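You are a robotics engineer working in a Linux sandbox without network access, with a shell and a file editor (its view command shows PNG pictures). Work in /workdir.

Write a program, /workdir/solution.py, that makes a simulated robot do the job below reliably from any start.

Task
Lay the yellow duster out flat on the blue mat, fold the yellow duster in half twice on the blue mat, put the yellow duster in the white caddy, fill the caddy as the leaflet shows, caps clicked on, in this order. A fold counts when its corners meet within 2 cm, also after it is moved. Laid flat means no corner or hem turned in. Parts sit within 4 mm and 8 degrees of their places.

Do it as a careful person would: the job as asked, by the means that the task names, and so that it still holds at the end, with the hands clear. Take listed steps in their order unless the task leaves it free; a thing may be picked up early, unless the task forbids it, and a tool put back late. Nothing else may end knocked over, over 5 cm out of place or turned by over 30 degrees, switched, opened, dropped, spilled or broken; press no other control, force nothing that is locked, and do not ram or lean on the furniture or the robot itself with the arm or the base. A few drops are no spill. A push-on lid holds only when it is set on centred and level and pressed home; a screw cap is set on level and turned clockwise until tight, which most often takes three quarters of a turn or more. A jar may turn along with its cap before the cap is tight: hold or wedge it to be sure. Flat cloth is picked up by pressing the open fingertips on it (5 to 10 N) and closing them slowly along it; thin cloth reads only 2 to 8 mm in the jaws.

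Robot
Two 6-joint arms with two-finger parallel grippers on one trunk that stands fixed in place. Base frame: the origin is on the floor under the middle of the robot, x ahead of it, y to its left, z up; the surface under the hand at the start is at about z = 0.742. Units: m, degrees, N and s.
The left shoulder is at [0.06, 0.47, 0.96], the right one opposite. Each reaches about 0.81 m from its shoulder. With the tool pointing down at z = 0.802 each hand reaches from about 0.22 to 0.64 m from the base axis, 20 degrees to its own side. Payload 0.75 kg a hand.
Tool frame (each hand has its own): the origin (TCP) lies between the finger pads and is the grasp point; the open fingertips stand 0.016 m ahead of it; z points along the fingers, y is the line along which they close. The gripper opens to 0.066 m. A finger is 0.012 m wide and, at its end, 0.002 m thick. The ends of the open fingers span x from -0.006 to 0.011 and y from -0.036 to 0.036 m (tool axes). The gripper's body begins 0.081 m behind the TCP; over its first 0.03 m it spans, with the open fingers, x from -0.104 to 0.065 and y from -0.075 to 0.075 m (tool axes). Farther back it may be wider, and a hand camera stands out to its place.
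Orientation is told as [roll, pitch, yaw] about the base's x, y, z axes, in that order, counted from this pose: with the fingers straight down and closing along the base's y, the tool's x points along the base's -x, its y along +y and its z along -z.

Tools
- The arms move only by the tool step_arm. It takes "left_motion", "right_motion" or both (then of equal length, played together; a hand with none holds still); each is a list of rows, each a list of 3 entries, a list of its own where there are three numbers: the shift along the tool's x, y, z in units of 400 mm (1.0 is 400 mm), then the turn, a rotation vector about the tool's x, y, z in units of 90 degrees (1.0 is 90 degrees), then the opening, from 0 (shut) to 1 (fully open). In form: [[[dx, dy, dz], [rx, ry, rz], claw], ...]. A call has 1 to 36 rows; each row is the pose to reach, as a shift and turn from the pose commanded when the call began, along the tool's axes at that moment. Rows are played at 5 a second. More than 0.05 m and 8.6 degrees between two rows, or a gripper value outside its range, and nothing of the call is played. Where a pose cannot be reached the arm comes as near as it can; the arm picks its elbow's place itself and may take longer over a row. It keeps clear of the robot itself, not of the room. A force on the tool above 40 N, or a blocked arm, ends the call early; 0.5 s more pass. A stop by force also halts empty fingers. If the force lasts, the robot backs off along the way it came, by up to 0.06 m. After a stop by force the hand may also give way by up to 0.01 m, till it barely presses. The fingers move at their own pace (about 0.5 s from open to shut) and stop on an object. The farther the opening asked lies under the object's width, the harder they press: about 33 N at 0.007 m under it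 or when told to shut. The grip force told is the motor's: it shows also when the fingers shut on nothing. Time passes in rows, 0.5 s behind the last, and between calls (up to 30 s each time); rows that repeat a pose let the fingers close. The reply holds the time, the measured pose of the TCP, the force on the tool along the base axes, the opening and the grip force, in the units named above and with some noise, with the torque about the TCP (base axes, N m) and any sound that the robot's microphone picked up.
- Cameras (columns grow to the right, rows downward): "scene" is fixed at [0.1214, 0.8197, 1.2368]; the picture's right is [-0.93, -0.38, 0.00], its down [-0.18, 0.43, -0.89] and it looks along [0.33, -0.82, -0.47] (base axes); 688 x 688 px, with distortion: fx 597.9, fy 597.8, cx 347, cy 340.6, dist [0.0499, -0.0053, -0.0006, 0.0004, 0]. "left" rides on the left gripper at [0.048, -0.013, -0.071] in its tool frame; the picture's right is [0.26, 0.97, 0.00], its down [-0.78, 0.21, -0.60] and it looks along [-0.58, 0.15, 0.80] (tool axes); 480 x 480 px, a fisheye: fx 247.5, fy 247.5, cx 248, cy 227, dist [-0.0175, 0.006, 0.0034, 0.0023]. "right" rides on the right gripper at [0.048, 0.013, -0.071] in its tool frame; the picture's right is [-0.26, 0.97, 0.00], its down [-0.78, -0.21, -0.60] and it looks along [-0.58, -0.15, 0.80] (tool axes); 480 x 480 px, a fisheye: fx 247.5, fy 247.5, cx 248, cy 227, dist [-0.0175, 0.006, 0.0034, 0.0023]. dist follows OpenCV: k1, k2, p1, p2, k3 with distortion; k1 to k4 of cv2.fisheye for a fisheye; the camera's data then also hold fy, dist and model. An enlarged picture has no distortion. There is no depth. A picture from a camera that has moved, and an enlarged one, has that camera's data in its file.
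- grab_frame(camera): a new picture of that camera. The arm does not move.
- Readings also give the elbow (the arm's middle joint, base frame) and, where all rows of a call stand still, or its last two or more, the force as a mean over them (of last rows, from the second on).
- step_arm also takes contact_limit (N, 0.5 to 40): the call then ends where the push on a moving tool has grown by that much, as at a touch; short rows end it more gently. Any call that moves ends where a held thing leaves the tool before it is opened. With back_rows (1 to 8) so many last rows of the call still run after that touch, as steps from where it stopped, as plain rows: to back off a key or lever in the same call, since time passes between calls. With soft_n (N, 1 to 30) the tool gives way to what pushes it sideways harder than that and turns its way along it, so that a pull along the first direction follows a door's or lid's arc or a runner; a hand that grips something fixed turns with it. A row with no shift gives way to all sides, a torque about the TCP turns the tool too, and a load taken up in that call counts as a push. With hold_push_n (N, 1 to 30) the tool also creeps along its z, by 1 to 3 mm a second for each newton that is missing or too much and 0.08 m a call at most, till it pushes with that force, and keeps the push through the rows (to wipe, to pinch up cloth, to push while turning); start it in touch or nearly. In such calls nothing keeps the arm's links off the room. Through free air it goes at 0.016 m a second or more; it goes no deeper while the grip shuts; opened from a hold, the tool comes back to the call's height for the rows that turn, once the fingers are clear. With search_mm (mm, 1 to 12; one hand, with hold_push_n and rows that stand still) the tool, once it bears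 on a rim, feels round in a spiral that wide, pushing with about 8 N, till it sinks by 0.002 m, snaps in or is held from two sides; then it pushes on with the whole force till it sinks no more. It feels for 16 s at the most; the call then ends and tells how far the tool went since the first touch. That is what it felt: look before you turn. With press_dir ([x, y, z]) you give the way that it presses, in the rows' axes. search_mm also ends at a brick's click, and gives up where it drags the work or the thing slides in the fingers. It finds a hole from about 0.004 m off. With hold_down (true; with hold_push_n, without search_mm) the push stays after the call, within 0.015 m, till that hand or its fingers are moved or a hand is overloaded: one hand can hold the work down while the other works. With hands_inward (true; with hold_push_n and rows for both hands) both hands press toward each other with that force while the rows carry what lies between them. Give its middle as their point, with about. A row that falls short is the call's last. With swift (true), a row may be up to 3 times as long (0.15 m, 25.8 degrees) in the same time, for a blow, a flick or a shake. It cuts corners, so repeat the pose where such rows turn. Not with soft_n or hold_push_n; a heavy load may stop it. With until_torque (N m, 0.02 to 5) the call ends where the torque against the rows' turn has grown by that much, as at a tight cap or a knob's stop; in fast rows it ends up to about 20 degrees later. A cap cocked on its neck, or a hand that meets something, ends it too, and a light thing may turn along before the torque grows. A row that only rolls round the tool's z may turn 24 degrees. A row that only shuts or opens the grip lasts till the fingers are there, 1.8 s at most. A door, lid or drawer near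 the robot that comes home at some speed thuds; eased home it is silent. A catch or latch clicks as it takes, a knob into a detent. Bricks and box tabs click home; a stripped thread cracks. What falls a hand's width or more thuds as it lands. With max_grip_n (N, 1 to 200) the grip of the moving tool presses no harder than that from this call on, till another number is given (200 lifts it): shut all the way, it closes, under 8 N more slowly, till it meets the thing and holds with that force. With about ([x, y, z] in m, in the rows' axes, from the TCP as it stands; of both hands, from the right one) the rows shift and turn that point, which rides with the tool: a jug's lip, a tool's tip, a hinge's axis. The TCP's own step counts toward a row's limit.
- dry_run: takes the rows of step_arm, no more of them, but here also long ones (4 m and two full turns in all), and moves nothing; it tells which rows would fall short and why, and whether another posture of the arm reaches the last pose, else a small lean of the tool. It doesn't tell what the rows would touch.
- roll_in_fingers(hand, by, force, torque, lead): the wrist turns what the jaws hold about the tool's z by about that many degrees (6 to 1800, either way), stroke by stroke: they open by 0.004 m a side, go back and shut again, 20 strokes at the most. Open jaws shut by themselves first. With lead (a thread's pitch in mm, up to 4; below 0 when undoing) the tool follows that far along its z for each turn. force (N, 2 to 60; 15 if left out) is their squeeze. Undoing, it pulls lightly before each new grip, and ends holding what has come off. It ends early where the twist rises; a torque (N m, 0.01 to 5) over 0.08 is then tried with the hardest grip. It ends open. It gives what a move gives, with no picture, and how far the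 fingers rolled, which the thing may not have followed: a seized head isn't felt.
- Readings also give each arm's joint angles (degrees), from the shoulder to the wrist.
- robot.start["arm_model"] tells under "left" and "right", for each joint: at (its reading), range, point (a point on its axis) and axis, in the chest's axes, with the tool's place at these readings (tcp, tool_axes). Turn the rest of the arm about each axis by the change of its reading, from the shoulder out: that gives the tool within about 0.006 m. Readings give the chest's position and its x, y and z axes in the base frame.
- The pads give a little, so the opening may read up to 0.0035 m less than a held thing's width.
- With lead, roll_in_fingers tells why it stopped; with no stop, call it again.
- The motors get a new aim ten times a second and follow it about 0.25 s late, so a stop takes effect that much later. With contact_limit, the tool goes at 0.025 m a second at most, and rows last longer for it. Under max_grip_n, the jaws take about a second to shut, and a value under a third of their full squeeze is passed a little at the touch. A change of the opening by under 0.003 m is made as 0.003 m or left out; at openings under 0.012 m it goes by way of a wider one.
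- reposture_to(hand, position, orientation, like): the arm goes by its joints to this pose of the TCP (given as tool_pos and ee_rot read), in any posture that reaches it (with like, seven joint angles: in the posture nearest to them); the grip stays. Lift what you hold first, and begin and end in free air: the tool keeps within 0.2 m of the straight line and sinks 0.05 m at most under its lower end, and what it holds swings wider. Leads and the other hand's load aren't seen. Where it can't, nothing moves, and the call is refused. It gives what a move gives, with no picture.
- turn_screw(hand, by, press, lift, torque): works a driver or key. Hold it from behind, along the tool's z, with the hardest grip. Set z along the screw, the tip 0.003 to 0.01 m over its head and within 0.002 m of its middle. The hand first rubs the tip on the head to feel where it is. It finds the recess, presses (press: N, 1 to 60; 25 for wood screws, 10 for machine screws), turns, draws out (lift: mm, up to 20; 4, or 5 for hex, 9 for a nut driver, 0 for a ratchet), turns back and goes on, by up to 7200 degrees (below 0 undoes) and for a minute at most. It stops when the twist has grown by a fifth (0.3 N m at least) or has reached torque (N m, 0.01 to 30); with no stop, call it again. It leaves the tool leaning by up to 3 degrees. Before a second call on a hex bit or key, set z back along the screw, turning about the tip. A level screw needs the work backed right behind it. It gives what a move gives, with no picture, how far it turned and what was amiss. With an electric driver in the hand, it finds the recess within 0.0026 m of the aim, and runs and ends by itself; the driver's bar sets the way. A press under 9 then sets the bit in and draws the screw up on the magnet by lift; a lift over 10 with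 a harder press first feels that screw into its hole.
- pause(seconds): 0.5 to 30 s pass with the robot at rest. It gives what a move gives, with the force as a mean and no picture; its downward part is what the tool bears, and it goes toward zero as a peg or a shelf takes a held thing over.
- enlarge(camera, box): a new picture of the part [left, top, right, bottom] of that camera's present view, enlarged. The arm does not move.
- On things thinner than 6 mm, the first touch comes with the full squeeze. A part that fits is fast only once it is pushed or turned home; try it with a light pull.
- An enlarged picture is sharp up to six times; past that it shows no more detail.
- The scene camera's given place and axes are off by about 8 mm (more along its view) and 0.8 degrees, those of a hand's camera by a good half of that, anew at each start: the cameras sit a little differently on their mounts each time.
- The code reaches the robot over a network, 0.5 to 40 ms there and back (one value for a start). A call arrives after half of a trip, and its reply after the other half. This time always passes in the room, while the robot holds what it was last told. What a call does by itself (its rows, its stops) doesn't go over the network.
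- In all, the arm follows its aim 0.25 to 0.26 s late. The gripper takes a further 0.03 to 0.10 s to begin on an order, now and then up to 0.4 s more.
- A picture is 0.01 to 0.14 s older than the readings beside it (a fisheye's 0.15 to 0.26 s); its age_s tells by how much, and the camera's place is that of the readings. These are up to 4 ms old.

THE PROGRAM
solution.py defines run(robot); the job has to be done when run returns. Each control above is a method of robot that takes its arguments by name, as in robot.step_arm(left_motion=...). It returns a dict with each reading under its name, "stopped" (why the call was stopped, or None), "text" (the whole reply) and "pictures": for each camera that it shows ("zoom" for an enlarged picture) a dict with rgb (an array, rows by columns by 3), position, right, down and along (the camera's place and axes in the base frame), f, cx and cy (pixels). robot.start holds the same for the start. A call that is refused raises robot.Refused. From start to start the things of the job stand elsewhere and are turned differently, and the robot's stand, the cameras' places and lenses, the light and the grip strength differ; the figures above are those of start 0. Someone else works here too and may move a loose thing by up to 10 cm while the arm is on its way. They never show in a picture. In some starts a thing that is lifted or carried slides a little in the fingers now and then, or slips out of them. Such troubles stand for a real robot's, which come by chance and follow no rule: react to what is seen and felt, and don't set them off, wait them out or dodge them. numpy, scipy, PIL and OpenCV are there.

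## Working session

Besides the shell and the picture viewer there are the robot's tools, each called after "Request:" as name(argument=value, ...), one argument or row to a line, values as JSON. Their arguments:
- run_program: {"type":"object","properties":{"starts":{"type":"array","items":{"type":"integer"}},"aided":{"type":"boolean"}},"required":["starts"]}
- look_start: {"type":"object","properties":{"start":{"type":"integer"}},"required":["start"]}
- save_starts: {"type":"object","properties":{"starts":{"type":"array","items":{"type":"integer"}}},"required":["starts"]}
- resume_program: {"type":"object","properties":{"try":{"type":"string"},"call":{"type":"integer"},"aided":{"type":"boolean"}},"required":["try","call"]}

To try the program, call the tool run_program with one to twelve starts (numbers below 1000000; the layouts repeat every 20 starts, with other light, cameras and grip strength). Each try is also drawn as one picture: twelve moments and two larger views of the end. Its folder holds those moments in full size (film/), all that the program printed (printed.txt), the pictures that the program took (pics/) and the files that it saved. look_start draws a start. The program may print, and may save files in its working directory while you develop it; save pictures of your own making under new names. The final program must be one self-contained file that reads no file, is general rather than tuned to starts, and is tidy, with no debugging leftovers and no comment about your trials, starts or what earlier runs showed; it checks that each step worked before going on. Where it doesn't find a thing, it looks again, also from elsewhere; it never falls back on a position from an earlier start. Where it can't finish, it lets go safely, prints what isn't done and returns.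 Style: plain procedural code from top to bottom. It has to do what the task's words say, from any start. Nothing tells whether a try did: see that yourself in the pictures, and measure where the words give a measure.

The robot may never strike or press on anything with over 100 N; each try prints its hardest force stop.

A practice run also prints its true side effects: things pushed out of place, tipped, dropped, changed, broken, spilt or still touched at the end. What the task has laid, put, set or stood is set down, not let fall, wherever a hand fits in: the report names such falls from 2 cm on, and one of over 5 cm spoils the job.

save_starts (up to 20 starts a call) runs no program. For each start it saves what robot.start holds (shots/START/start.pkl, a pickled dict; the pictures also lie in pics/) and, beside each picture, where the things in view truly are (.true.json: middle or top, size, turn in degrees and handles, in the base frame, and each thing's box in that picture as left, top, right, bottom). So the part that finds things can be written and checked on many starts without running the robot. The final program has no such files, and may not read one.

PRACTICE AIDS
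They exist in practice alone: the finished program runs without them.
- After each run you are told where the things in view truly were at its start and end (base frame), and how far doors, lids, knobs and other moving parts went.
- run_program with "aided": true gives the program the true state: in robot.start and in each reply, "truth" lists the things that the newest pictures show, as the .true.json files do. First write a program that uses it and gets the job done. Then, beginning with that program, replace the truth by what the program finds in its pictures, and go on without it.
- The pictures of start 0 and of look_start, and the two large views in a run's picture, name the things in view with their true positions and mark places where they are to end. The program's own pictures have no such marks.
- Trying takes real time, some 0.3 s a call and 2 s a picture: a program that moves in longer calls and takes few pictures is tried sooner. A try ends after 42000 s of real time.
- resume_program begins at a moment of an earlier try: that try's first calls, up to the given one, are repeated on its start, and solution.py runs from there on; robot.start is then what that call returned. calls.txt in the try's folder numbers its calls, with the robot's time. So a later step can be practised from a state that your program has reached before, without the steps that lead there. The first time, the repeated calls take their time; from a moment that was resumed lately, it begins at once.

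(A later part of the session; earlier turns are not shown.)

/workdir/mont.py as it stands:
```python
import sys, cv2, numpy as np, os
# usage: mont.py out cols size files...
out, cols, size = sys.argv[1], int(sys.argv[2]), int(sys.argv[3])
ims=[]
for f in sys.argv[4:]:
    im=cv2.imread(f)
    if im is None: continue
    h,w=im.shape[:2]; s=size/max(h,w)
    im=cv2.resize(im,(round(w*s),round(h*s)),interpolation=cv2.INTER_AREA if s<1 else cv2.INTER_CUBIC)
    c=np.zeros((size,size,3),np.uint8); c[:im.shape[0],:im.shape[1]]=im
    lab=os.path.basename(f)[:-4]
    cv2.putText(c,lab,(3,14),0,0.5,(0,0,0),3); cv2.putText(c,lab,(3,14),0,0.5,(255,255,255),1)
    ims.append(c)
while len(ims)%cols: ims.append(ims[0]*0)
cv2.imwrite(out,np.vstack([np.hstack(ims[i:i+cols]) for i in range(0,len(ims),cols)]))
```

Request:
run_program(
  starts=[0,1,8,4],
  aided=true,
)

```text
start 0: the program ran to its end; ended at 73 s after 69 calls; force stops 0; side effects: none; picture: runs/003_start0/film.png
truly, at the start (base frame, m): yellow duster middle [0.327, 0.369, 0.758], its own corners [[0.385, 0.414, 0.741], [0.435, 0.328, 0.741], [0.224, 0.361, 0.745], [0.305, 0.459, 0.746]], 26% lying open; blue mat top [0.466, 0.01, 0.742], turned -90.0 degrees; white caddy top [0.419, -0.325, 0.745], turned -90.0 degrees; screen mist bottle middle [0.575, 0.375, 0.79], turned 123.0 degrees; swab tube middle [0.727, 0.25, 0.781], turned -96.0 degrees; lens brush middle [0.638, 0.394, 0.783], turned -24.0 degrees; air blower middle [0.509, 0.355, 0.797], turned -179.0 degrees; bottle cap middle [0.666, 0.273, 0.755], turned -170.0 degrees; tube cap middle [0.523, 0.292, 0.747], turned -34.0 degrees; white caddy middle [0.456, -0.325, 0.755], turned -90.0 degrees
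truly, at the end (base frame, m): yellow duster middle [0.327, 0.369, 0.758], its own corners [[0.385, 0.414, 0.741], [0.435, 0.328, 0.741], [0.224, 0.361, 0.745], [0.305, 0.459, 0.746]], 26% lying open; blue mat top [0.466, 0.01, 0.742], turned -90.0 degrees; white caddy top [0.419, -0.325, 0.745], turned -90.0 degrees; screen mist bottle middle [0.575, 0.375, 0.79], turned 123.0 degrees; swab tube middle [0.727, 0.25, 0.781], turned -96.0 degrees; lens brush middle [0.638, 0.394, 0.783], turned -24.0 degrees; air blower middle [0.509, 0.355, 0.797], turned -179.0 degrees; bottle cap middle [0.666, 0.273, 0.755], turned -170.0 degrees; tube cap middle [0.523, 0.292, 0.747], turned -34.0 degrees; white caddy middle [0.456, -0.325, 0.755], turned -90.0 degrees; green plug middle [0.312, -0.52, 0.745], turned -90.0 degrees; green lead middle [0.446, -0.521, 0.742]; orange plug middle [0.314, -0.565, 0.744], turned -90.0 degrees; orange lead middle [0.446, -0.565, 0.742]; yellow plug middle [0.314, -0.61, 0.745], turned -90.0 degrees; yellow lead middle [0.446, -0.61, 0.742]
  1.2424  0.3726] dR [0.1588 0.2481 0.2371] [-0.1, -0.7, 2.6] 93.5
left 12 30.5 [0.2711 0.1423 1.0769] dp [  0.7694   2.5019 -15.2314] dR [ 1.9537  1.3522 -0.2687] [0.4, 0.5, -3.5] 99.9
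left 13 32.9 [0.2729 0.0751 1.0544] dp [ 0.3071  3.7877 -8.2985] dR [1.109  0.8153 0.6231] [-3.3, 6.4, -3.5] 106.2
left 14 35.2 [0.383  0.1045 0.9741] dp [-1.366  -1.0555 -4.6252] dR [0.6177 0.2694 0.2793] [0.7, -0.8, 2.0] 113.1
left 15 37.2 [0.4073 0.1987 1.018 ] dp [ -0.2299  -0.7769 -13.4616] dR [ 1.2768  1.2102 -0.5152] [4.9, -3.0, -0.3] 119.3
right 0 41.0 [ 0.2753 -0.0913  0.9653] dp [-1.3537 -6.0615 -7.9914] dR [-1.3667  0.6975  0.0665] [-2.5, -4.4, 0.3] 129.1
right 1 45.0 [ 0.3431 -0.0176  1.046 ] dp [ -1.5897  -1.8462 -12.3751] dR [-1.3527  0.575   0.0323] [-5.3, -6.8, -4.3] 138.4
right 2 47.1 [ 0.3775 -0.159   1.0571] dp [  1.3052   1.5887 -12.5964] dR [-1.4803  0.9853  0.304 ] [5.3, 6.1, 3.0] 144.4
right 3 49.3 [ 0.2837 -0.0489  0.9801] dp [-1.118  -5.993  -9.3003] dR [-1.0734  0.5283 -0.3652] [-3.5, -4.9, -1.4] 150.8
right 4 51.4 [ 0.4683 -0.0597  0.9289] dp [ -4.5208  -3.7449 -12.2647] dR [-1.3248  0.9274  0.4581] [-6.9, -5.7, -0.1] 157.0
right 5 53.4 [ 0.4542 -0.1691  1.0321] dp [  0.2259   3.4234 -16.7851] dR [-1.2268  1.3717 -0.0005] [6.6, 5.5, 1.8] 163.2
right 6 54.9 [ 0.3466 -0.0997  0.936 ] dp [ -1.4833  -1.8981 -14.795 ] dR [-1.5825  0.8888  0.5561] [3.3, 4.3, -1.0] 168.0
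right 7 56.5 [ 0.4313 -0.1887  1.0566] dp [ -2.2024   0.2219 -18.0463] dR [-1.5159  1.9959  0.2277] [-0.1, -0.4, -3.0] 173.0
right 8 57.8 [ 0.3573 -0.0914  1.0505] dp [  0.3659  -2.9542 -10.2411] dR [-1.1248  0.543   0.2301] [-4.7, -5.8, -3.1] 178.6
right 9 60.1 [ 0.4462 -0.0884  0.962 ] dp [ -4.0094  -1.8052 -12.1723] dR [-0.9284  1.211  -0.1167] [-8.2, -7.9, -2.0] 186.3
right 10 62.5 [ 0.285  -0.002   0.9455] dp [ -1.9678  -1.2656 -16.746 ] dR [-1.8936  1.2419  0.333 ] [3.5, 7.5, 0.2] 193.3
right 11 63.9 [ 0.3603 -0.0578  0.9586] dp [ -3.6109  -1.7886 -17.549 ] dR [-1.5772  1.4203 -0.259 ] [4.6, 5.8, 0.3] 199.1
right 12 65.4 [0.2748 0.034  1.0384] dp [ -0.9846  -4.4637 -13.5908] dR [-1.6782  0.5319 -0.0257] [-3.8, -7.1, -3.8] 203.7
right 13 66.7 [ 0.3736 -0.0375  0.9995] dp [-0.7293 -1.9496 -9.0067] dR [-0.734   1.1682 -0.2436] [1.9, 2.4, 2.8] 207.9
right 14 69.1 [ 0.2757 -0.1266  1.0532] dp [ 2.2289 -0.4328 -8.658 ] dR [-1.1141  0.8791 -0.4756] [4.0, 5.3, 1.3] 213.7
right 15 71.6 [ 0.2945 -0.2095  0.9241] dp [-3.687  -0.4933 -2.6129] dR [-0.348   0.2366  0.3497] [0.4, 0.0, 1.6] 222.0

start 1: the program ran to its end; ended at 69 s after 69 calls; force stops 0; side effects: none; picture: runs/003_start1/film.png
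truly, at the start (base frame, m): yellow duster middle [0.426, 0.451, 0.761], its own corners [[0.469, 0.486, 0.741], [0.521, 0.429, 0.743], [0.393, 0.472, 0.794], [0.363, 0.538, 0.742]], 19% lying open; blue mat top [0.566, 0.11, 0.742], turned -90.0 degrees; white caddy top [0.519, -0.225, 0.745], turned -90.0 degrees; screen mist bottle middle [0.572, 0.397, 0.79], turned 58.0 degrees; swab tube middle [0.649, 0.429, 0.781], turned -156.0 degrees; lens brush middle [0.647, 0.492, 0.783], turned -173.0 degrees; air blower middle [0.758, 0.528, 0.797], turned -164.0 degrees; bottle cap middle [0.671, 0.367, 0.755], turned 152.0 degrees; tube cap middle [0.742, 0.429, 0.747], turned -61.0 degrees; white caddy middle [0.556, -0.225, 0.755], turned -90.0 degrees
truly, at the end (base frame, m): yellow duster middle [0.426, 0.451, 0.761], its own corners [[0.469, 0.486, 0.741], [0.521, 0.429, 0.743], [0.393, 0.472, 0.794], [0.363, 0.538, 0.742]], 19% lying open; blue mat top [0.566, 0.11, 0.742], turned -90.0 degrees; white caddy top [0.519, -0.225, 0.745], turned -90.0 degrees; screen mist bottle middle [0.572, 0.397, 0.79], turned 58.0 degrees; swab tube middle [0.649, 0.429, 0.781], turned -156.0 degrees; lens brush middle [0.647, 0.492, 0.783], turned -173.0 degrees; air blower middle [0.758, 0.528, 0.797], turned -164.0 degrees; bottle cap middle [0.671, 0.367, 0.755], turned 152.0 degrees; tube cap middle [0.742, 0.429, 0.747], turned -61.0 degrees; green plug middle [0.412, -0.42, 0.745], turned -90.0 degrees; orange plug middle [0.414, -0.465, 0.744], turned -90.0 degrees; yellow plug middle [0.414, -0.51, 0.745], turned -90.0 degrees; green lead middle [0.546, -0.421, 0.742]; orange lead middle [0.546, -0.465, 0.742]; white caddy middle [0.556, -0.225, 0.755],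 turned -90.0 degrees; yellow lead middle [0.546, -0.51, 0.742]
445  2.7381 -8.2111] dR [ 0.8619  0.9444 -0.0567] [-5.5, 7.8, -2.2] 91.6
left 12 31.3 [0.4184 0.3012 0.9889] dp [ -1.0556  -1.5652 -11.6375] dR [ 0.7485  1.7683 -0.7138] [6.4, -3.0, 0.3] 99.9
left 13 32.8 [0.2642 0.2478 1.0551] dp [ 1.8137 -2.5609 -9.1907] dR [ 0.8231  0.8687 -0.3324] [3.5, -3.0, 0.3] 105.4
left 14 34.7 [0.476  0.144  0.9287] dp [ -8.0724   3.9052 -11.2864] dR [1.1633 1.2572 0.0627] [-4.9, 3.3, -0.3] 110.3
left 15 36.5 [0.3531 0.2702 1.0489] dp [-0.9107 -1.3436 -9.4228] dR [ 0.7773  0.9548 -0.7022] [4.3, -4.0, 2.2] 115.9
right 0 39.5 [ 0.3267 -0.1107  1.0562] dp [-0.4886 -2.3208 -8.9602] dR [-1.0918  0.6261  0.2023] [-4.2, -6.5, -3.1] 124.5
right 1 41.5 [0.2621 0.0778 0.9455] dp [ -1.1954  -5.334  -11.3181] dR [-1.5629  0.4637 -0.3617] [-3.0, -8.0, -0.8] 130.1
right 2 42.8 [0.3049 0.0077 0.9675] dp [ -1.5405  -1.1741 -18.5042] dR [-2.0632  1.0975  0.6786] [4.0, 8.6, -0.3] 135.5
right 3 44.0 [ 0.268  -0.07    0.9437] dp [  2.2238  -4.6354 -12.4332] dR [-1.8438  0.9132 -0.6959] [4.2, 4.9, -0.7] 138.7
right 4 45.3 [0.2622 0.02   0.936 ] dp [ 0.5177 -6.3057 -9.2866] dR [-1.3681  0.4484  0.2115] [-2.0, -6.7, -0.2] 142.5
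right 5 48.2 [ 0.4272 -0.1057  1.0728] dp [ -1.5775  -1.7306 -10.0995] dR [-0.8923  0.9956 -0.448 ] [-6.3, -6.0, -4.0] 151.2
right 6 49.8 [ 0.3647 -0.0525  0.9395] dp [ 0.8146 -2.8709 -4.7417] dR [-0.7605  0.275  -0.5737] [0.3, 0.3, 1.9] 156.5
right 7 52.5 [ 0.3027 -0.0365  1.0314] dp [  1.6005  -1.2413 -18.9588] dR [-2.0477  1.0594  0.2815] [2.5, 2.0, -1.2] 164.8
right 8 54.2 [ 0.3968 -0.0167  0.9362] dp [ -3.3402  -2.271  -10.3604] dR [-1.303  0.883  0.827] [-6.5, -7.9, -1.3] 169.6
right 9 56.6 [ 0.2736 -0.0153  0.9726] dp [  1.5233  -2.6992 -17.9811] dR [-1.8533  0.8144 -0.7101] [3.8, 7.2, -0.2] 177.0
right 10 58.5 [ 0.3695 -0.0689  1.0811] dp [ -0.3215   0.4864 -20.1446] dR [-2.2519  1.6304  0.5676] [0.8, 0.3, -3.4] 182.3
right 11 59.9 [ 0.3835 -0.0606  1.0046] dp [-3.699  -0.0512 -9.4037] dR [-1.0487  0.9769 -0.1361] [-4.9, -7.6, -2.5] 187.7
right 12 61.6 [0.2753 0.0338 0.9911] dp [ -0.859   -0.8294 -20.2696] dR [-2.4239  0.9244  0.1971] [3.9, 8.0, 0.7] 194.0
right 13 63.8 [ 0.287  -0.089   0.9232] dp [-2.9811  0.3762 -4.5269] dR [-0.1541  0.168  -0.164 ] [-0.5, -0.6, 1.6] 199.9
right 14 65.5 [ 0.3779 -0.136   1.0758] dp [ -0.9393   2.4978 -13.7548] dR [-1.5331  1.2824  0.1004] [3.1, 4.1, 0.6] 204.6
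right 15 67.0 [ 0.4038 -0.1042  1.0395] dp [ -0.9772  -2.4767 -10.0469] dR [-0.7673  0.9345 -0.5578] [-4.9, -5.0, -2.8] 210.0

start 8: the program ran to its end; ended at 78 s after 69 calls; force stops 0; side effects: none; picture: runs/003_start8/film.png
truly, at the start (base frame, m): yellow duster middle [0.329, 0.267, 0.76], its own corners [[0.38, 0.299, 0.741], [0.428, 0.242, 0.743], [0.284, 0.29, 0.787], [0.293, 0.365, 0.741]], 20% lying open; blue mat top [0.466, -0.09, 0.742], turned -90.0 degrees; white caddy top [0.419, -0.425, 0.745], turned -90.0 degrees; screen mist bottle middle [0.674, 0.309, 0.79], turned 121.0 degrees; swab tube middle [0.469, 0.2, 0.781], turned 88.0 degrees; lens brush middle [0.621, 0.323, 0.783], turned -102.0 degrees; air blower middle [0.605, 0.249, 0.797], turned 89.0 degrees; bottle cap middle [0.714, 0.254, 0.755], turned -151.0 degrees; tube cap middle [0.583, 0.164, 0.747], turned -101.0 degrees; white caddy middle [0.456, -0.425, 0.755], turned -90.0 degrees
truly, at the end (base frame, m): yellow duster middle [0.329, 0.267, 0.76], its own corners [[0.38, 0.299, 0.741], [0.428, 0.242, 0.743], [0.284, 0.29, 0.787], [0.293, 0.365, 0.741]], 20% lying open; blue mat top [0.466, -0.09, 0.742], turned -90.0 degrees; white caddy top [0.419, -0.425, 0.745], turned -90.0 degrees; screen mist bottle middle [0.674, 0.309, 0.79], turned 121.0 degrees; swab tube middle [0.469, 0.2, 0.781], turned 88.0 degrees; lens brush middle [0.621, 0.323, 0.783], turned -102.0 degrees; air blower middle [0.605, 0.249, 0.797], turned 89.0 degrees; bottle cap middle [0.714, 0.254, 0.755], turned -151.0 degrees; tube cap middle [0.583, 0.164, 0.747], turned -101.0 degrees; white caddy middle [0.456, -0.425, 0.755], turned -90.0 degrees; green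 plug middle [0.312, -0.62, 0.745], turned -90.0 degrees; green lead middle [0.446, -0.621, 0.742]; orange plug middle [0.314, -0.665, 0.744], turned -90.0 degrees; orange lead middle [0.446, -0.665, 0.742]; yellow plug middle [0.314, -0.71, 0.745], turned -90.0 degrees; green plug middle [0.58, -0.62, 0.745], turned -90.0 degrees
951] dp [  1.6802  -1.2833 -23.7306] dR [2.2639 1.7118 0.4791] [3.8, -4.9, 0.7] 97.3
left 12 33.7 [0.3538 0.0056 0.9254] dp [ 1.0908  2.2158 -6.8828] dR [0.6973 0.4804 0.0448] [1.4, -0.4, 2.8] 106.8
left 13 36.7 [0.2579 0.1526 0.9495] dp [-3.2631  1.0673 -9.029 ] dR [1.2939 0.7945 0.2039] [2.3, -5.2, 0.2] 115.0
left 14 39.9 [0.3002 0.0624 1.0359] dp [ -0.822    4.7981 -10.2472] dR [ 1.3082  0.7225 -0.1091] [-2.7, 5.5, -2.0] 127.2
left 15 42.5 [0.325  0.0587 1.0239] dp [-4.5271  2.9605 -9.7752] dR [ 1.2958  0.8344 -0.0205] [-4.1, 4.9, -2.0] 134.0
right 0 46.2 [ 0.3527 -0.2198  1.0234] dp [-4.9143 -9.3304 -6.5034] dR [-1.1415  1.3402  0.1367] [-4.0, -3.9, -2.5] 144.5
right 1 49.0 [ 0.4007 -0.1636  1.0753] dp [-2.1267 -3.5387 -9.4817] dR [-1.0208  1.1405 -0.7966] [-4.5, -4.4, -3.1] 151.1
right 2 51.0 [ 0.339  -0.3001  0.9961] dp [ 0.4128  2.2679 -5.004 ] dR [-0.0027  0.3274 -0.0016] [-1.2, 0.5, 1.3] 157.7
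right 3 53.6 [ 0.3092 -0.2694  0.9772] dp [ 1.0357 -0.5978 -5.6929] dR [-0.8217  0.9399 -0.1232] [3.8, 2.6, 1.6] 164.5
right 4 55.6 [ 0.3465 -0.2239  0.9472] dp [-2.7131 -6.7361 -7.7015] dR [-0.9415  0.9452 -0.0239] [-3.6, -4.1, -1.1] 170.3
right 5 58.4 [ 0.3975 -0.2218  0.9391] dp [-6.2314 -3.1244 -7.8063] dR [-0.7856  1.2027  0.0325] [-4.3, -2.1, -0.2] 178.3
right 6 60.0 [ 0.3238 -0.3289  0.9926] dp [ 1.2789 -1.9037 -6.518 ] dR [-0.4958  0.9634  0.3461] [4.1, 1.9, 1.8] 182.6
right 7 61.8 [ 0.4436 -0.2089  1.0897] dp [ 1.4677 -3.2617 -9.4252] dR [-0.9039  1.1254 -0.1279] [-7.7, -4.9, -4.7] 187.1
right 8 63.5 [ 0.3294 -0.1353  1.0984] dp [ 0.6458  0.745  -9.9132] dR [-1.5297  1.4025 -0.0719] [4.8, 5.9, 2.6] 192.9
right 9 65.1 [ 0.3881 -0.1833  0.9779] dp [-1.8215  0.5149 -2.0165] dR [-0.3688  0.4793  0.2398] [0.6, 1.8, 2.4] 197.9
right 10 67.5 [ 0.2962 -0.125   0.9498] dp [  1.6778  -4.9386 -11.7873] dR [-1.3123  1.0833 -0.5853] [4.8, 4.3, -0.4] 205.4
right 11 69.5 [ 0.3795 -0.2007  0.949 ] dp [-4.1532 -2.2901 -8.7373] dR [-0.8576  0.8709  0.4284] [-5.0, -5.0, -1.6] 212.4
right 12 70.9 [ 0.4641 -0.155   0.9477] dp [ -4.1561  -0.6734 -10.5319] dR [-1.0839  1.1471  0.083 ] [-7.4, -5.1, -1.3] 216.6
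right 13 72.7 [ 0.3805 -0.2393  1.0917] dp [ 3.1615  2.5903 -9.8721] dR [-0.917   0.9537  0.2616] [5.0, 3.5, 2.0] 221.7
right 14 74.5 [ 0.3238 -0.0504  1.0583] dp [  1.1502  -2.6334 -10.3266] dR [-1.2953  0.901   0.0228] [-5.1, -8.4, -3.6] 227.8
right 15 76.7 [ 0.4932 -0.308   1.0868] dp [-2.3186  0.1016 -7.5018] dR [-0.3852  1.3199 -0.1051] [-8.2, -3.5, -4.6] 233.6

start 4: the program ran to its end; ended at 72 s after 69 calls; force stops 0; side effects: none; picture: runs/003_start4/film.png
truly, at the start (base frame, m): yellow duster middle [0.377, 0.344, 0.763], its own corners [[0.417, 0.397, 0.741], [0.471, 0.322, 0.741], [0.352, 0.367, 0.794], [0.338, 0.429, 0.741]], 18% lying open; blue mat top [0.516, 0.01, 0.742], turned -90.0 degrees; white caddy top [0.469, -0.325, 0.745], turned -90.0 degrees; screen mist bottle middle [0.608, 0.275, 0.79], turned 16.0 degrees; swab tube middle [0.449, 0.261, 0.781], turned 13.0 degrees; lens brush middle [0.52, 0.33, 0.783], turned -29.0 degrees; air blower middle [0.712, 0.345, 0.797], turned 56.0 degrees; bottle cap middle [0.636, 0.366, 0.755], turned 69.0 degrees; tube cap middle [0.582, 0.41, 0.747], turned -145.0 degrees
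truly, at the end (base frame, m): yellow duster middle [0.377, 0.344, 0.763], its own corners [[0.417, 0.397, 0.741], [0.471, 0.322, 0.741], [0.352, 0.367, 0.794], [0.338, 0.429, 0.741]], 18% lying open; blue mat top [0.516, 0.01, 0.742], turned -90.0 degrees; white caddy top [0.469, -0.325, 0.745], turned -90.0 degrees; screen mist bottle middle [0.608, 0.275, 0.79], turned 16.0 degrees; swab tube middle [0.449, 0.261, 0.781], turned 13.0 degrees; lens brush middle [0.52, 0.33, 0.783], turned -29.0 degrees; air blower middle [0.712, 0.345, 0.797], turned 56.0 degrees; bottle cap middle [0.636, 0.366, 0.755], turned 69.0 degrees; tube cap middle [0.582, 0.41, 0.747], turned -145.0 degrees; green plug middle [0.362, -0.52, 0.745], turned -90.0 degrees; white caddy middle [0.506, -0.325, 0.755], turned -90.0 degrees; orange plug middle [0.365, -0.565, 0.744], turned -90.0 degrees; green lead middle [0.496, -0.52, 0.742]; yellow plug middle [0.364, -0.61, 0.745], turned -90.0 degrees; orange lead middle [0.496, -0.565, 0.742]; yellow lead middle [0.496, -0.61, 0.742]
 2.4299 -8.4051] dR [ 0.9941  0.9267 -0.6886] [-6.6, 6.7, -2.2] 91.6
left 12 30.8 [0.3167 0.104  1.0772] dp [  0.0969   0.6911 -12.3632] dR [ 1.4766  1.1326 -0.0407] [-3.3, 5.5, -4.2] 98.8
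left 13 34.0 [0.4643 0.1981 0.9856] dp [-2.7581 -0.1314 -4.851 ] dR [0.884  0.8366 0.3213] [-3.7, 1.7, 1.0] 107.9
left 14 36.0 [0.2583 0.0359 0.9405] dp [-1.0396  4.7884 -9.5246] dR [ 1.3646  0.6169 -0.3086] [-4.1, 9.8, -0.9] 114.1
left 15 38.0 [0.429  0.2061 0.9624] dp [ -1.0008   2.0369 -10.3777] dR [0.7049 0.8707 0.1978] [-8.1, 5.5, -1.9] 120.4
right 0 42.0 [ 0.391  -0.124   0.9431] dp [-3.0163 -4.6291 -8.1117] dR [-1.1056  0.9767 -0.0959] [-3.5, -3.2, 1.1] 130.3
right 1 43.7 [0.2531 0.0369 0.9547] dp [ -1.6645  -2.7098 -11.4813] dR [-1.2625  0.8122 -0.1823] [-2.8, -7.7, -0.5] 135.9
right 2 46.1 [ 0.3667 -0.1361  0.9823] dp [ -2.0367  -1.7282 -16.7663] dR [-1.6617  1.6285  0.4366] [1.5, 2.5, -1.5] 141.6
right 3 47.5 [ 0.3283 -0.0688  0.926 ] dp [ -0.4786  -3.4965 -17.1399] dR [-1.6267  1.4458 -0.3916] [4.5, 6.4, -0.9] 146.1
right 4 49.1 [ 0.422  -0.0502  0.95  ] dp [ -5.7235  -1.7095 -11.0133] dR [-1.5311  0.9559  0.6237] [-4.6, -4.7, -0.3] 150.8
right 5 51.3 [ 0.2678 -0.1774  1.0604] dp [ 1.0408 -0.5963 -8.6136] dR [-1.1179  0.7816 -0.7213] [4.0, 3.5, 2.1] 157.0
right 6 52.7 [ 0.3338 -0.1404  0.9491] dp [-3.6373 -0.0872 -2.2234] dR [-0.4737  0.2345  0.6256] [0.1, 0.6, 2.0] 161.2
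right 7 54.3 [ 0.3793 -0.2284  1.0695] dp [ -2.9844   2.071  -17.0414] dR [-1.1609  2.2055 -0.174 ] [-0.3, 0.3, -3.4] 165.9
right 8 56.5 [ 0.3952 -0.142   0.9318] dp [ -0.7082  -4.413  -10.5134] dR [-0.7641  0.6196  0.0991] [-5.7, -5.3, -1.2] 172.7
right 9 59.5 [ 0.3103 -0.0973  1.0863] dp [  2.4179  -0.2793 -15.1678] dR [-1.9771  1.2116 -0.7448] [3.0, 4.0, 1.1] 180.6
right 10 60.7 [ 0.254  -0.0506  1.0379] dp [-0.1736 -2.9933 -9.7269] dR [-1.1007  0.4182  0.1936] [-2.8, -6.7, -2.5] 185.1
right 11 63.1 [ 0.3422 -0.1121  1.0677] dp [ -1.4402   1.4118 -14.7437] dR [-1.6331  1.1476  0.3556] [3.4, 4.5, 0.5] 191.4
right 12 64.9 [ 0.3489 -0.0558  0.9297] dp [-0.6342 -5.3084 -9.4349] dR [-1.0686  0.7733 -0.3555] [-4.3, -8.7, -1.5] 197.8
right 13 66.3 [ 0.3418 -0.0723  0.9726] dp [ -2.6876  -0.14   -17.333 ] dR [-1.7529  1.1724 -0.0569] [4.6, 6.6, -0.2] 202.2
right 14 67.7 [ 0.2915 -0.1321  0.9258] dp [ 1.7907 -2.6736 -3.7266] dR [-0.3264  0.3542 -0.5797] [-0.3, -1.4, 1.2] 206.0
right 15 69.3 [ 0.3799 -0.1735  0.9575] dp [-1.9984 -1.5519 -9.5046] dR [-0.8412  0.9744 -0.1408] [-5.3, -6.0, -0.7] 210.1
```

```bash
cd /workdir; ls runs; cat runs/*start1/printed.txt; ls -la --time-style=full-iso runs/*/log.pkl
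```

```text
002_start0
003_start0
003_start1
003_start4
003_start8
[0.566 0.11  0.742]
right 1.9 None [-0.0003  0.0019 -0.0059] 6.190517425537109
left 3.0 None [ 0.0006  0.002  -0.0064] 9.380841493606567
left 0 4.7 [0.3095 0.1639 1.064 ] dp [-0.5848  2.3248 -5.0082] dR [ 0.8274  0.8233 -0.2689] [-3.3, 5.1, -2.9] 15.8
left 1 7.9 [0.3949 0.1989 0.9752] dp [-4.3162  0.817  -7.806 ] dR [0.7944 0.7992 0.1951] [-5.3, 4.3, -1.2] 25.6
left 2 10.8 [0.3957 0.1997 1.0002] dp [  0.2494   1.8725 -13.0769] dR [1.0436 1.5243 0.0326] [3.6, -1.6, -0.8] 34.2
left 3 12.6 [0.3666 0.289  1.0573] dp [ -0.5494  -0.6311 -14.119 ] dR [1.1849 1.716  0.2439] [-1.0, -0.5, -2.9] 41.2
left 4 15.7 [0.5094 0.1171 0.9743] dp [ -2.3142   4.426  -11.7536] dR [ 0.9661  1.4123 -0.2243] [-7.1, 5.5, -2.5] 50.4
left 5 19.0 [0.4369 0.3259 0.924 ] dp [ -0.8727  -1.1056 -12.2361] dR [0.8776 1.5383 0.2776] [6.8, -3.7, -1.4] 60.2
left 6 20.8 [0.2889 0.2933 0.9919] dp [ 2.3709  0.2187 -5.9876] dR [ 0.3509  1.2524 -0.1438] [4.8, -2.8, 0.7] 66.6
left 7 22.1 [0.2717 0.3083 0.959 ] dp [-0.9191  1.1101 -5.177 ] dR [0.6422 0.913  0.0824] [3.7, -2.4, 0.1] 71.2
left 8 23.3 [0.3281 0.249  0.9377] dp [-5.3566  4.868  -8.0139] dR [0.9371 1.1279 0.1493] [-2.2, 3.2, 0.0] 75.0
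left 9 25.0 [0.271  0.2989 1.0723] dp [-2.2147  1.4198 -5.4317] dR [0.7081 0.6982 0.0783] [-3.8, 3.0, -3.0] 80.5
left 10 27.8 [0.3774 0.1337 1.0247] dp [-0.4246  4.404  -8.6078] dR [0.9871 0.7161 0.6183] [-5.3, 4.8, -1.9] 88.1
left 11 28.9 [0.3724 0.1068 1.0114] dp [ 0.0445  2.7381 -8.2111] dR [ 0.8619  0.9444 -0.0567] [-5.5, 7.8, -2.2] 91.6
left 12 31.3 [0.4184 0.3012 0.9889] dp [ -1.0556  -1.5652 -11.6375] dR [ 0.7485  1.7683 -0.7138] [6.4, -3.0, 0.3] 99.9
left 13 32.8 [0.2642 0.2478 1.0551] dp [ 1.8137 -2.5609 -9.1907] dR [ 0.8231  0.8687 -0.3324] [3.5, -3.0, 0.3] 105.4
left 14 34.7 [0.476  0.144  0.9287] dp [ -8.0724   3.9052 -11.2864] dR [1.1633 1.2572 0.0627] [-4.9, 3.3, -0.3] 110.3
left 15 36.5 [0.3531 0.2702 1.0489] dp [-0.9107 -1.3436 -9.4228] dR [ 0.7773  0.9548 -0.7022] [4.3, -4.0, 2.2] 115.9
right 0 39.5 [ 0.3267 -0.1107  1.0562] dp [-0.4886 -2.3208 -8.9602] dR [-1.0918  0.6261  0.2023] [-4.2, -6.5, -3.1] 124.5
right 1 41.5 [0.2621 0.0778 0.9455] dp [ -1.1954  -5.334  -11.3181] dR [-1.5629  0.4637 -0.3617] [-3.0, -8.0, -0.8] 130.1
right 2 42.8 [0.3049 0.0077 0.9675] dp [ -1.5405  -1.1741 -18.5042] dR [-2.0632  1.0975  0.6786] [4.0, 8.6, -0.3] 135.5
right 3 44.0 [ 0.268  -0.07    0.9437] dp [  2.2238  -4.6354 -12.4332] dR [-1.8438  0.9132 -0.6959] [4.2, 4.9, -0.7] 138.7
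right 4 45.3 [0.2622 0.02   0.936 ] dp [ 0.5177 -6.3057 -9.2866] dR [-1.3681  0.4484  0.2115] [-2.0, -6.7, -0.2] 142.5
right 5 48.2 [ 0.4272 -0.1057  1.0728] dp [ -1.5775  -1.7306 -10.0995] dR [-0.8923  0.9956 -0.448 ] [-6.3, -6.0, -4.0] 151.2
right 6 49.8 [ 0.3647 -0.0525  0.9395] dp [ 0.8146 -2.8709 -4.7417] dR [-0.7605  0.275  -0.5737] [0.3, 0.3, 1.9] 156.5
right 7 52.5 [ 0.3027 -0.0365  1.0314] dp [  1.6005  -1.2413 -18.9588] dR [-2.0477  1.0594  0.2815] [2.5, 2.0, -1.2] 164.8
right 8 54.2 [ 0.3968 -0.0167  0.9362] dp [ -3.3402  -2.271  -10.3604] dR [-1.303  0.883  0.827] [-6.5, -7.9, -1.3] 169.6
right 9 56.6 [ 0.2736 -0.0153  0.9726] dp [  1.5233  -2.6992 -17.9811] dR [-1.8533  0.8144 -0.7101] [3.8, 7.2, -0.2] 177.0
right 10 58.5 [ 0.3695 -0.0689  1.0811] dp [ -0.3215   0.4864 -20.1446] dR [-2.2519  1.6304  0.5676] [0.8, 0.3, -3.4] 182.3
right 11 59.9 [ 0.3835 -0.0606  1.0046] dp [-3.699  -0.0512 -9.4037] dR [-1.0487  0.9769 -0.1361] [-4.9, -7.6, -2.5] 187.7
right 12 61.6 [0.2753 0.0338 0.9911] dp [ -0.859   -0.8294 -20.2696] dR [-2.4239  0.9244  0.1971] [3.9, 8.0, 0.7] 194.0
right 13 63.8 [ 0.287  -0.089   0.9232] dp [-2.9811  0.3762 -4.5269] dR [-0.1541  0.168  -0.164 ] [-0.5, -0.6, 1.6] 199.9
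right 14 65.5 [ 0.3779 -0.136   1.0758] dp [ -0.9393   2.4978 -13.7548] dR [-1.5331  1.2824  0.1004] [3.1, 4.1, 0.6] 204.6
right 15 67.0 [ 0.4038 -0.1042  1.0395] dp [ -0.9772  -2.4767 -10.0469] dR [-0.7673  0.9345 -0.5578] [-4.9, -5.0, -2.8] 210.0
-rw-r--r-- 1 agent agent 23760496 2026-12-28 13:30:13.005380022 +0000 runs/003_start0/log.pkl
-rw-r--r-- 1 agent agent 23759928 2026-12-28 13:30:02.521379579 +0000 runs/003_start1/log.pkl
-rw-r--r-- 1 agent agent 23760304 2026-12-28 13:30:04.849379678 +0000 runs/003_start4/log.pkl
-rw-r--r-- 1 agent agent 23756218 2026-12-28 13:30:25.793380561 +0000 runs/003_start8/log.pkl
```

```bash
cd /workdir; df -h . | tail -1; ls runs/003_start1/pics/*.png | wc -l; python3 mont.py v/a.png 4 400 $(ls runs/003_start1/pics/*_left.png | sed -n 2,7p) $(ls runs/003_start1/pics/*_right.png | sed -n 2,7p)
```

```text
/dev/vda        252G  1.6G   80G   2% /
36
```

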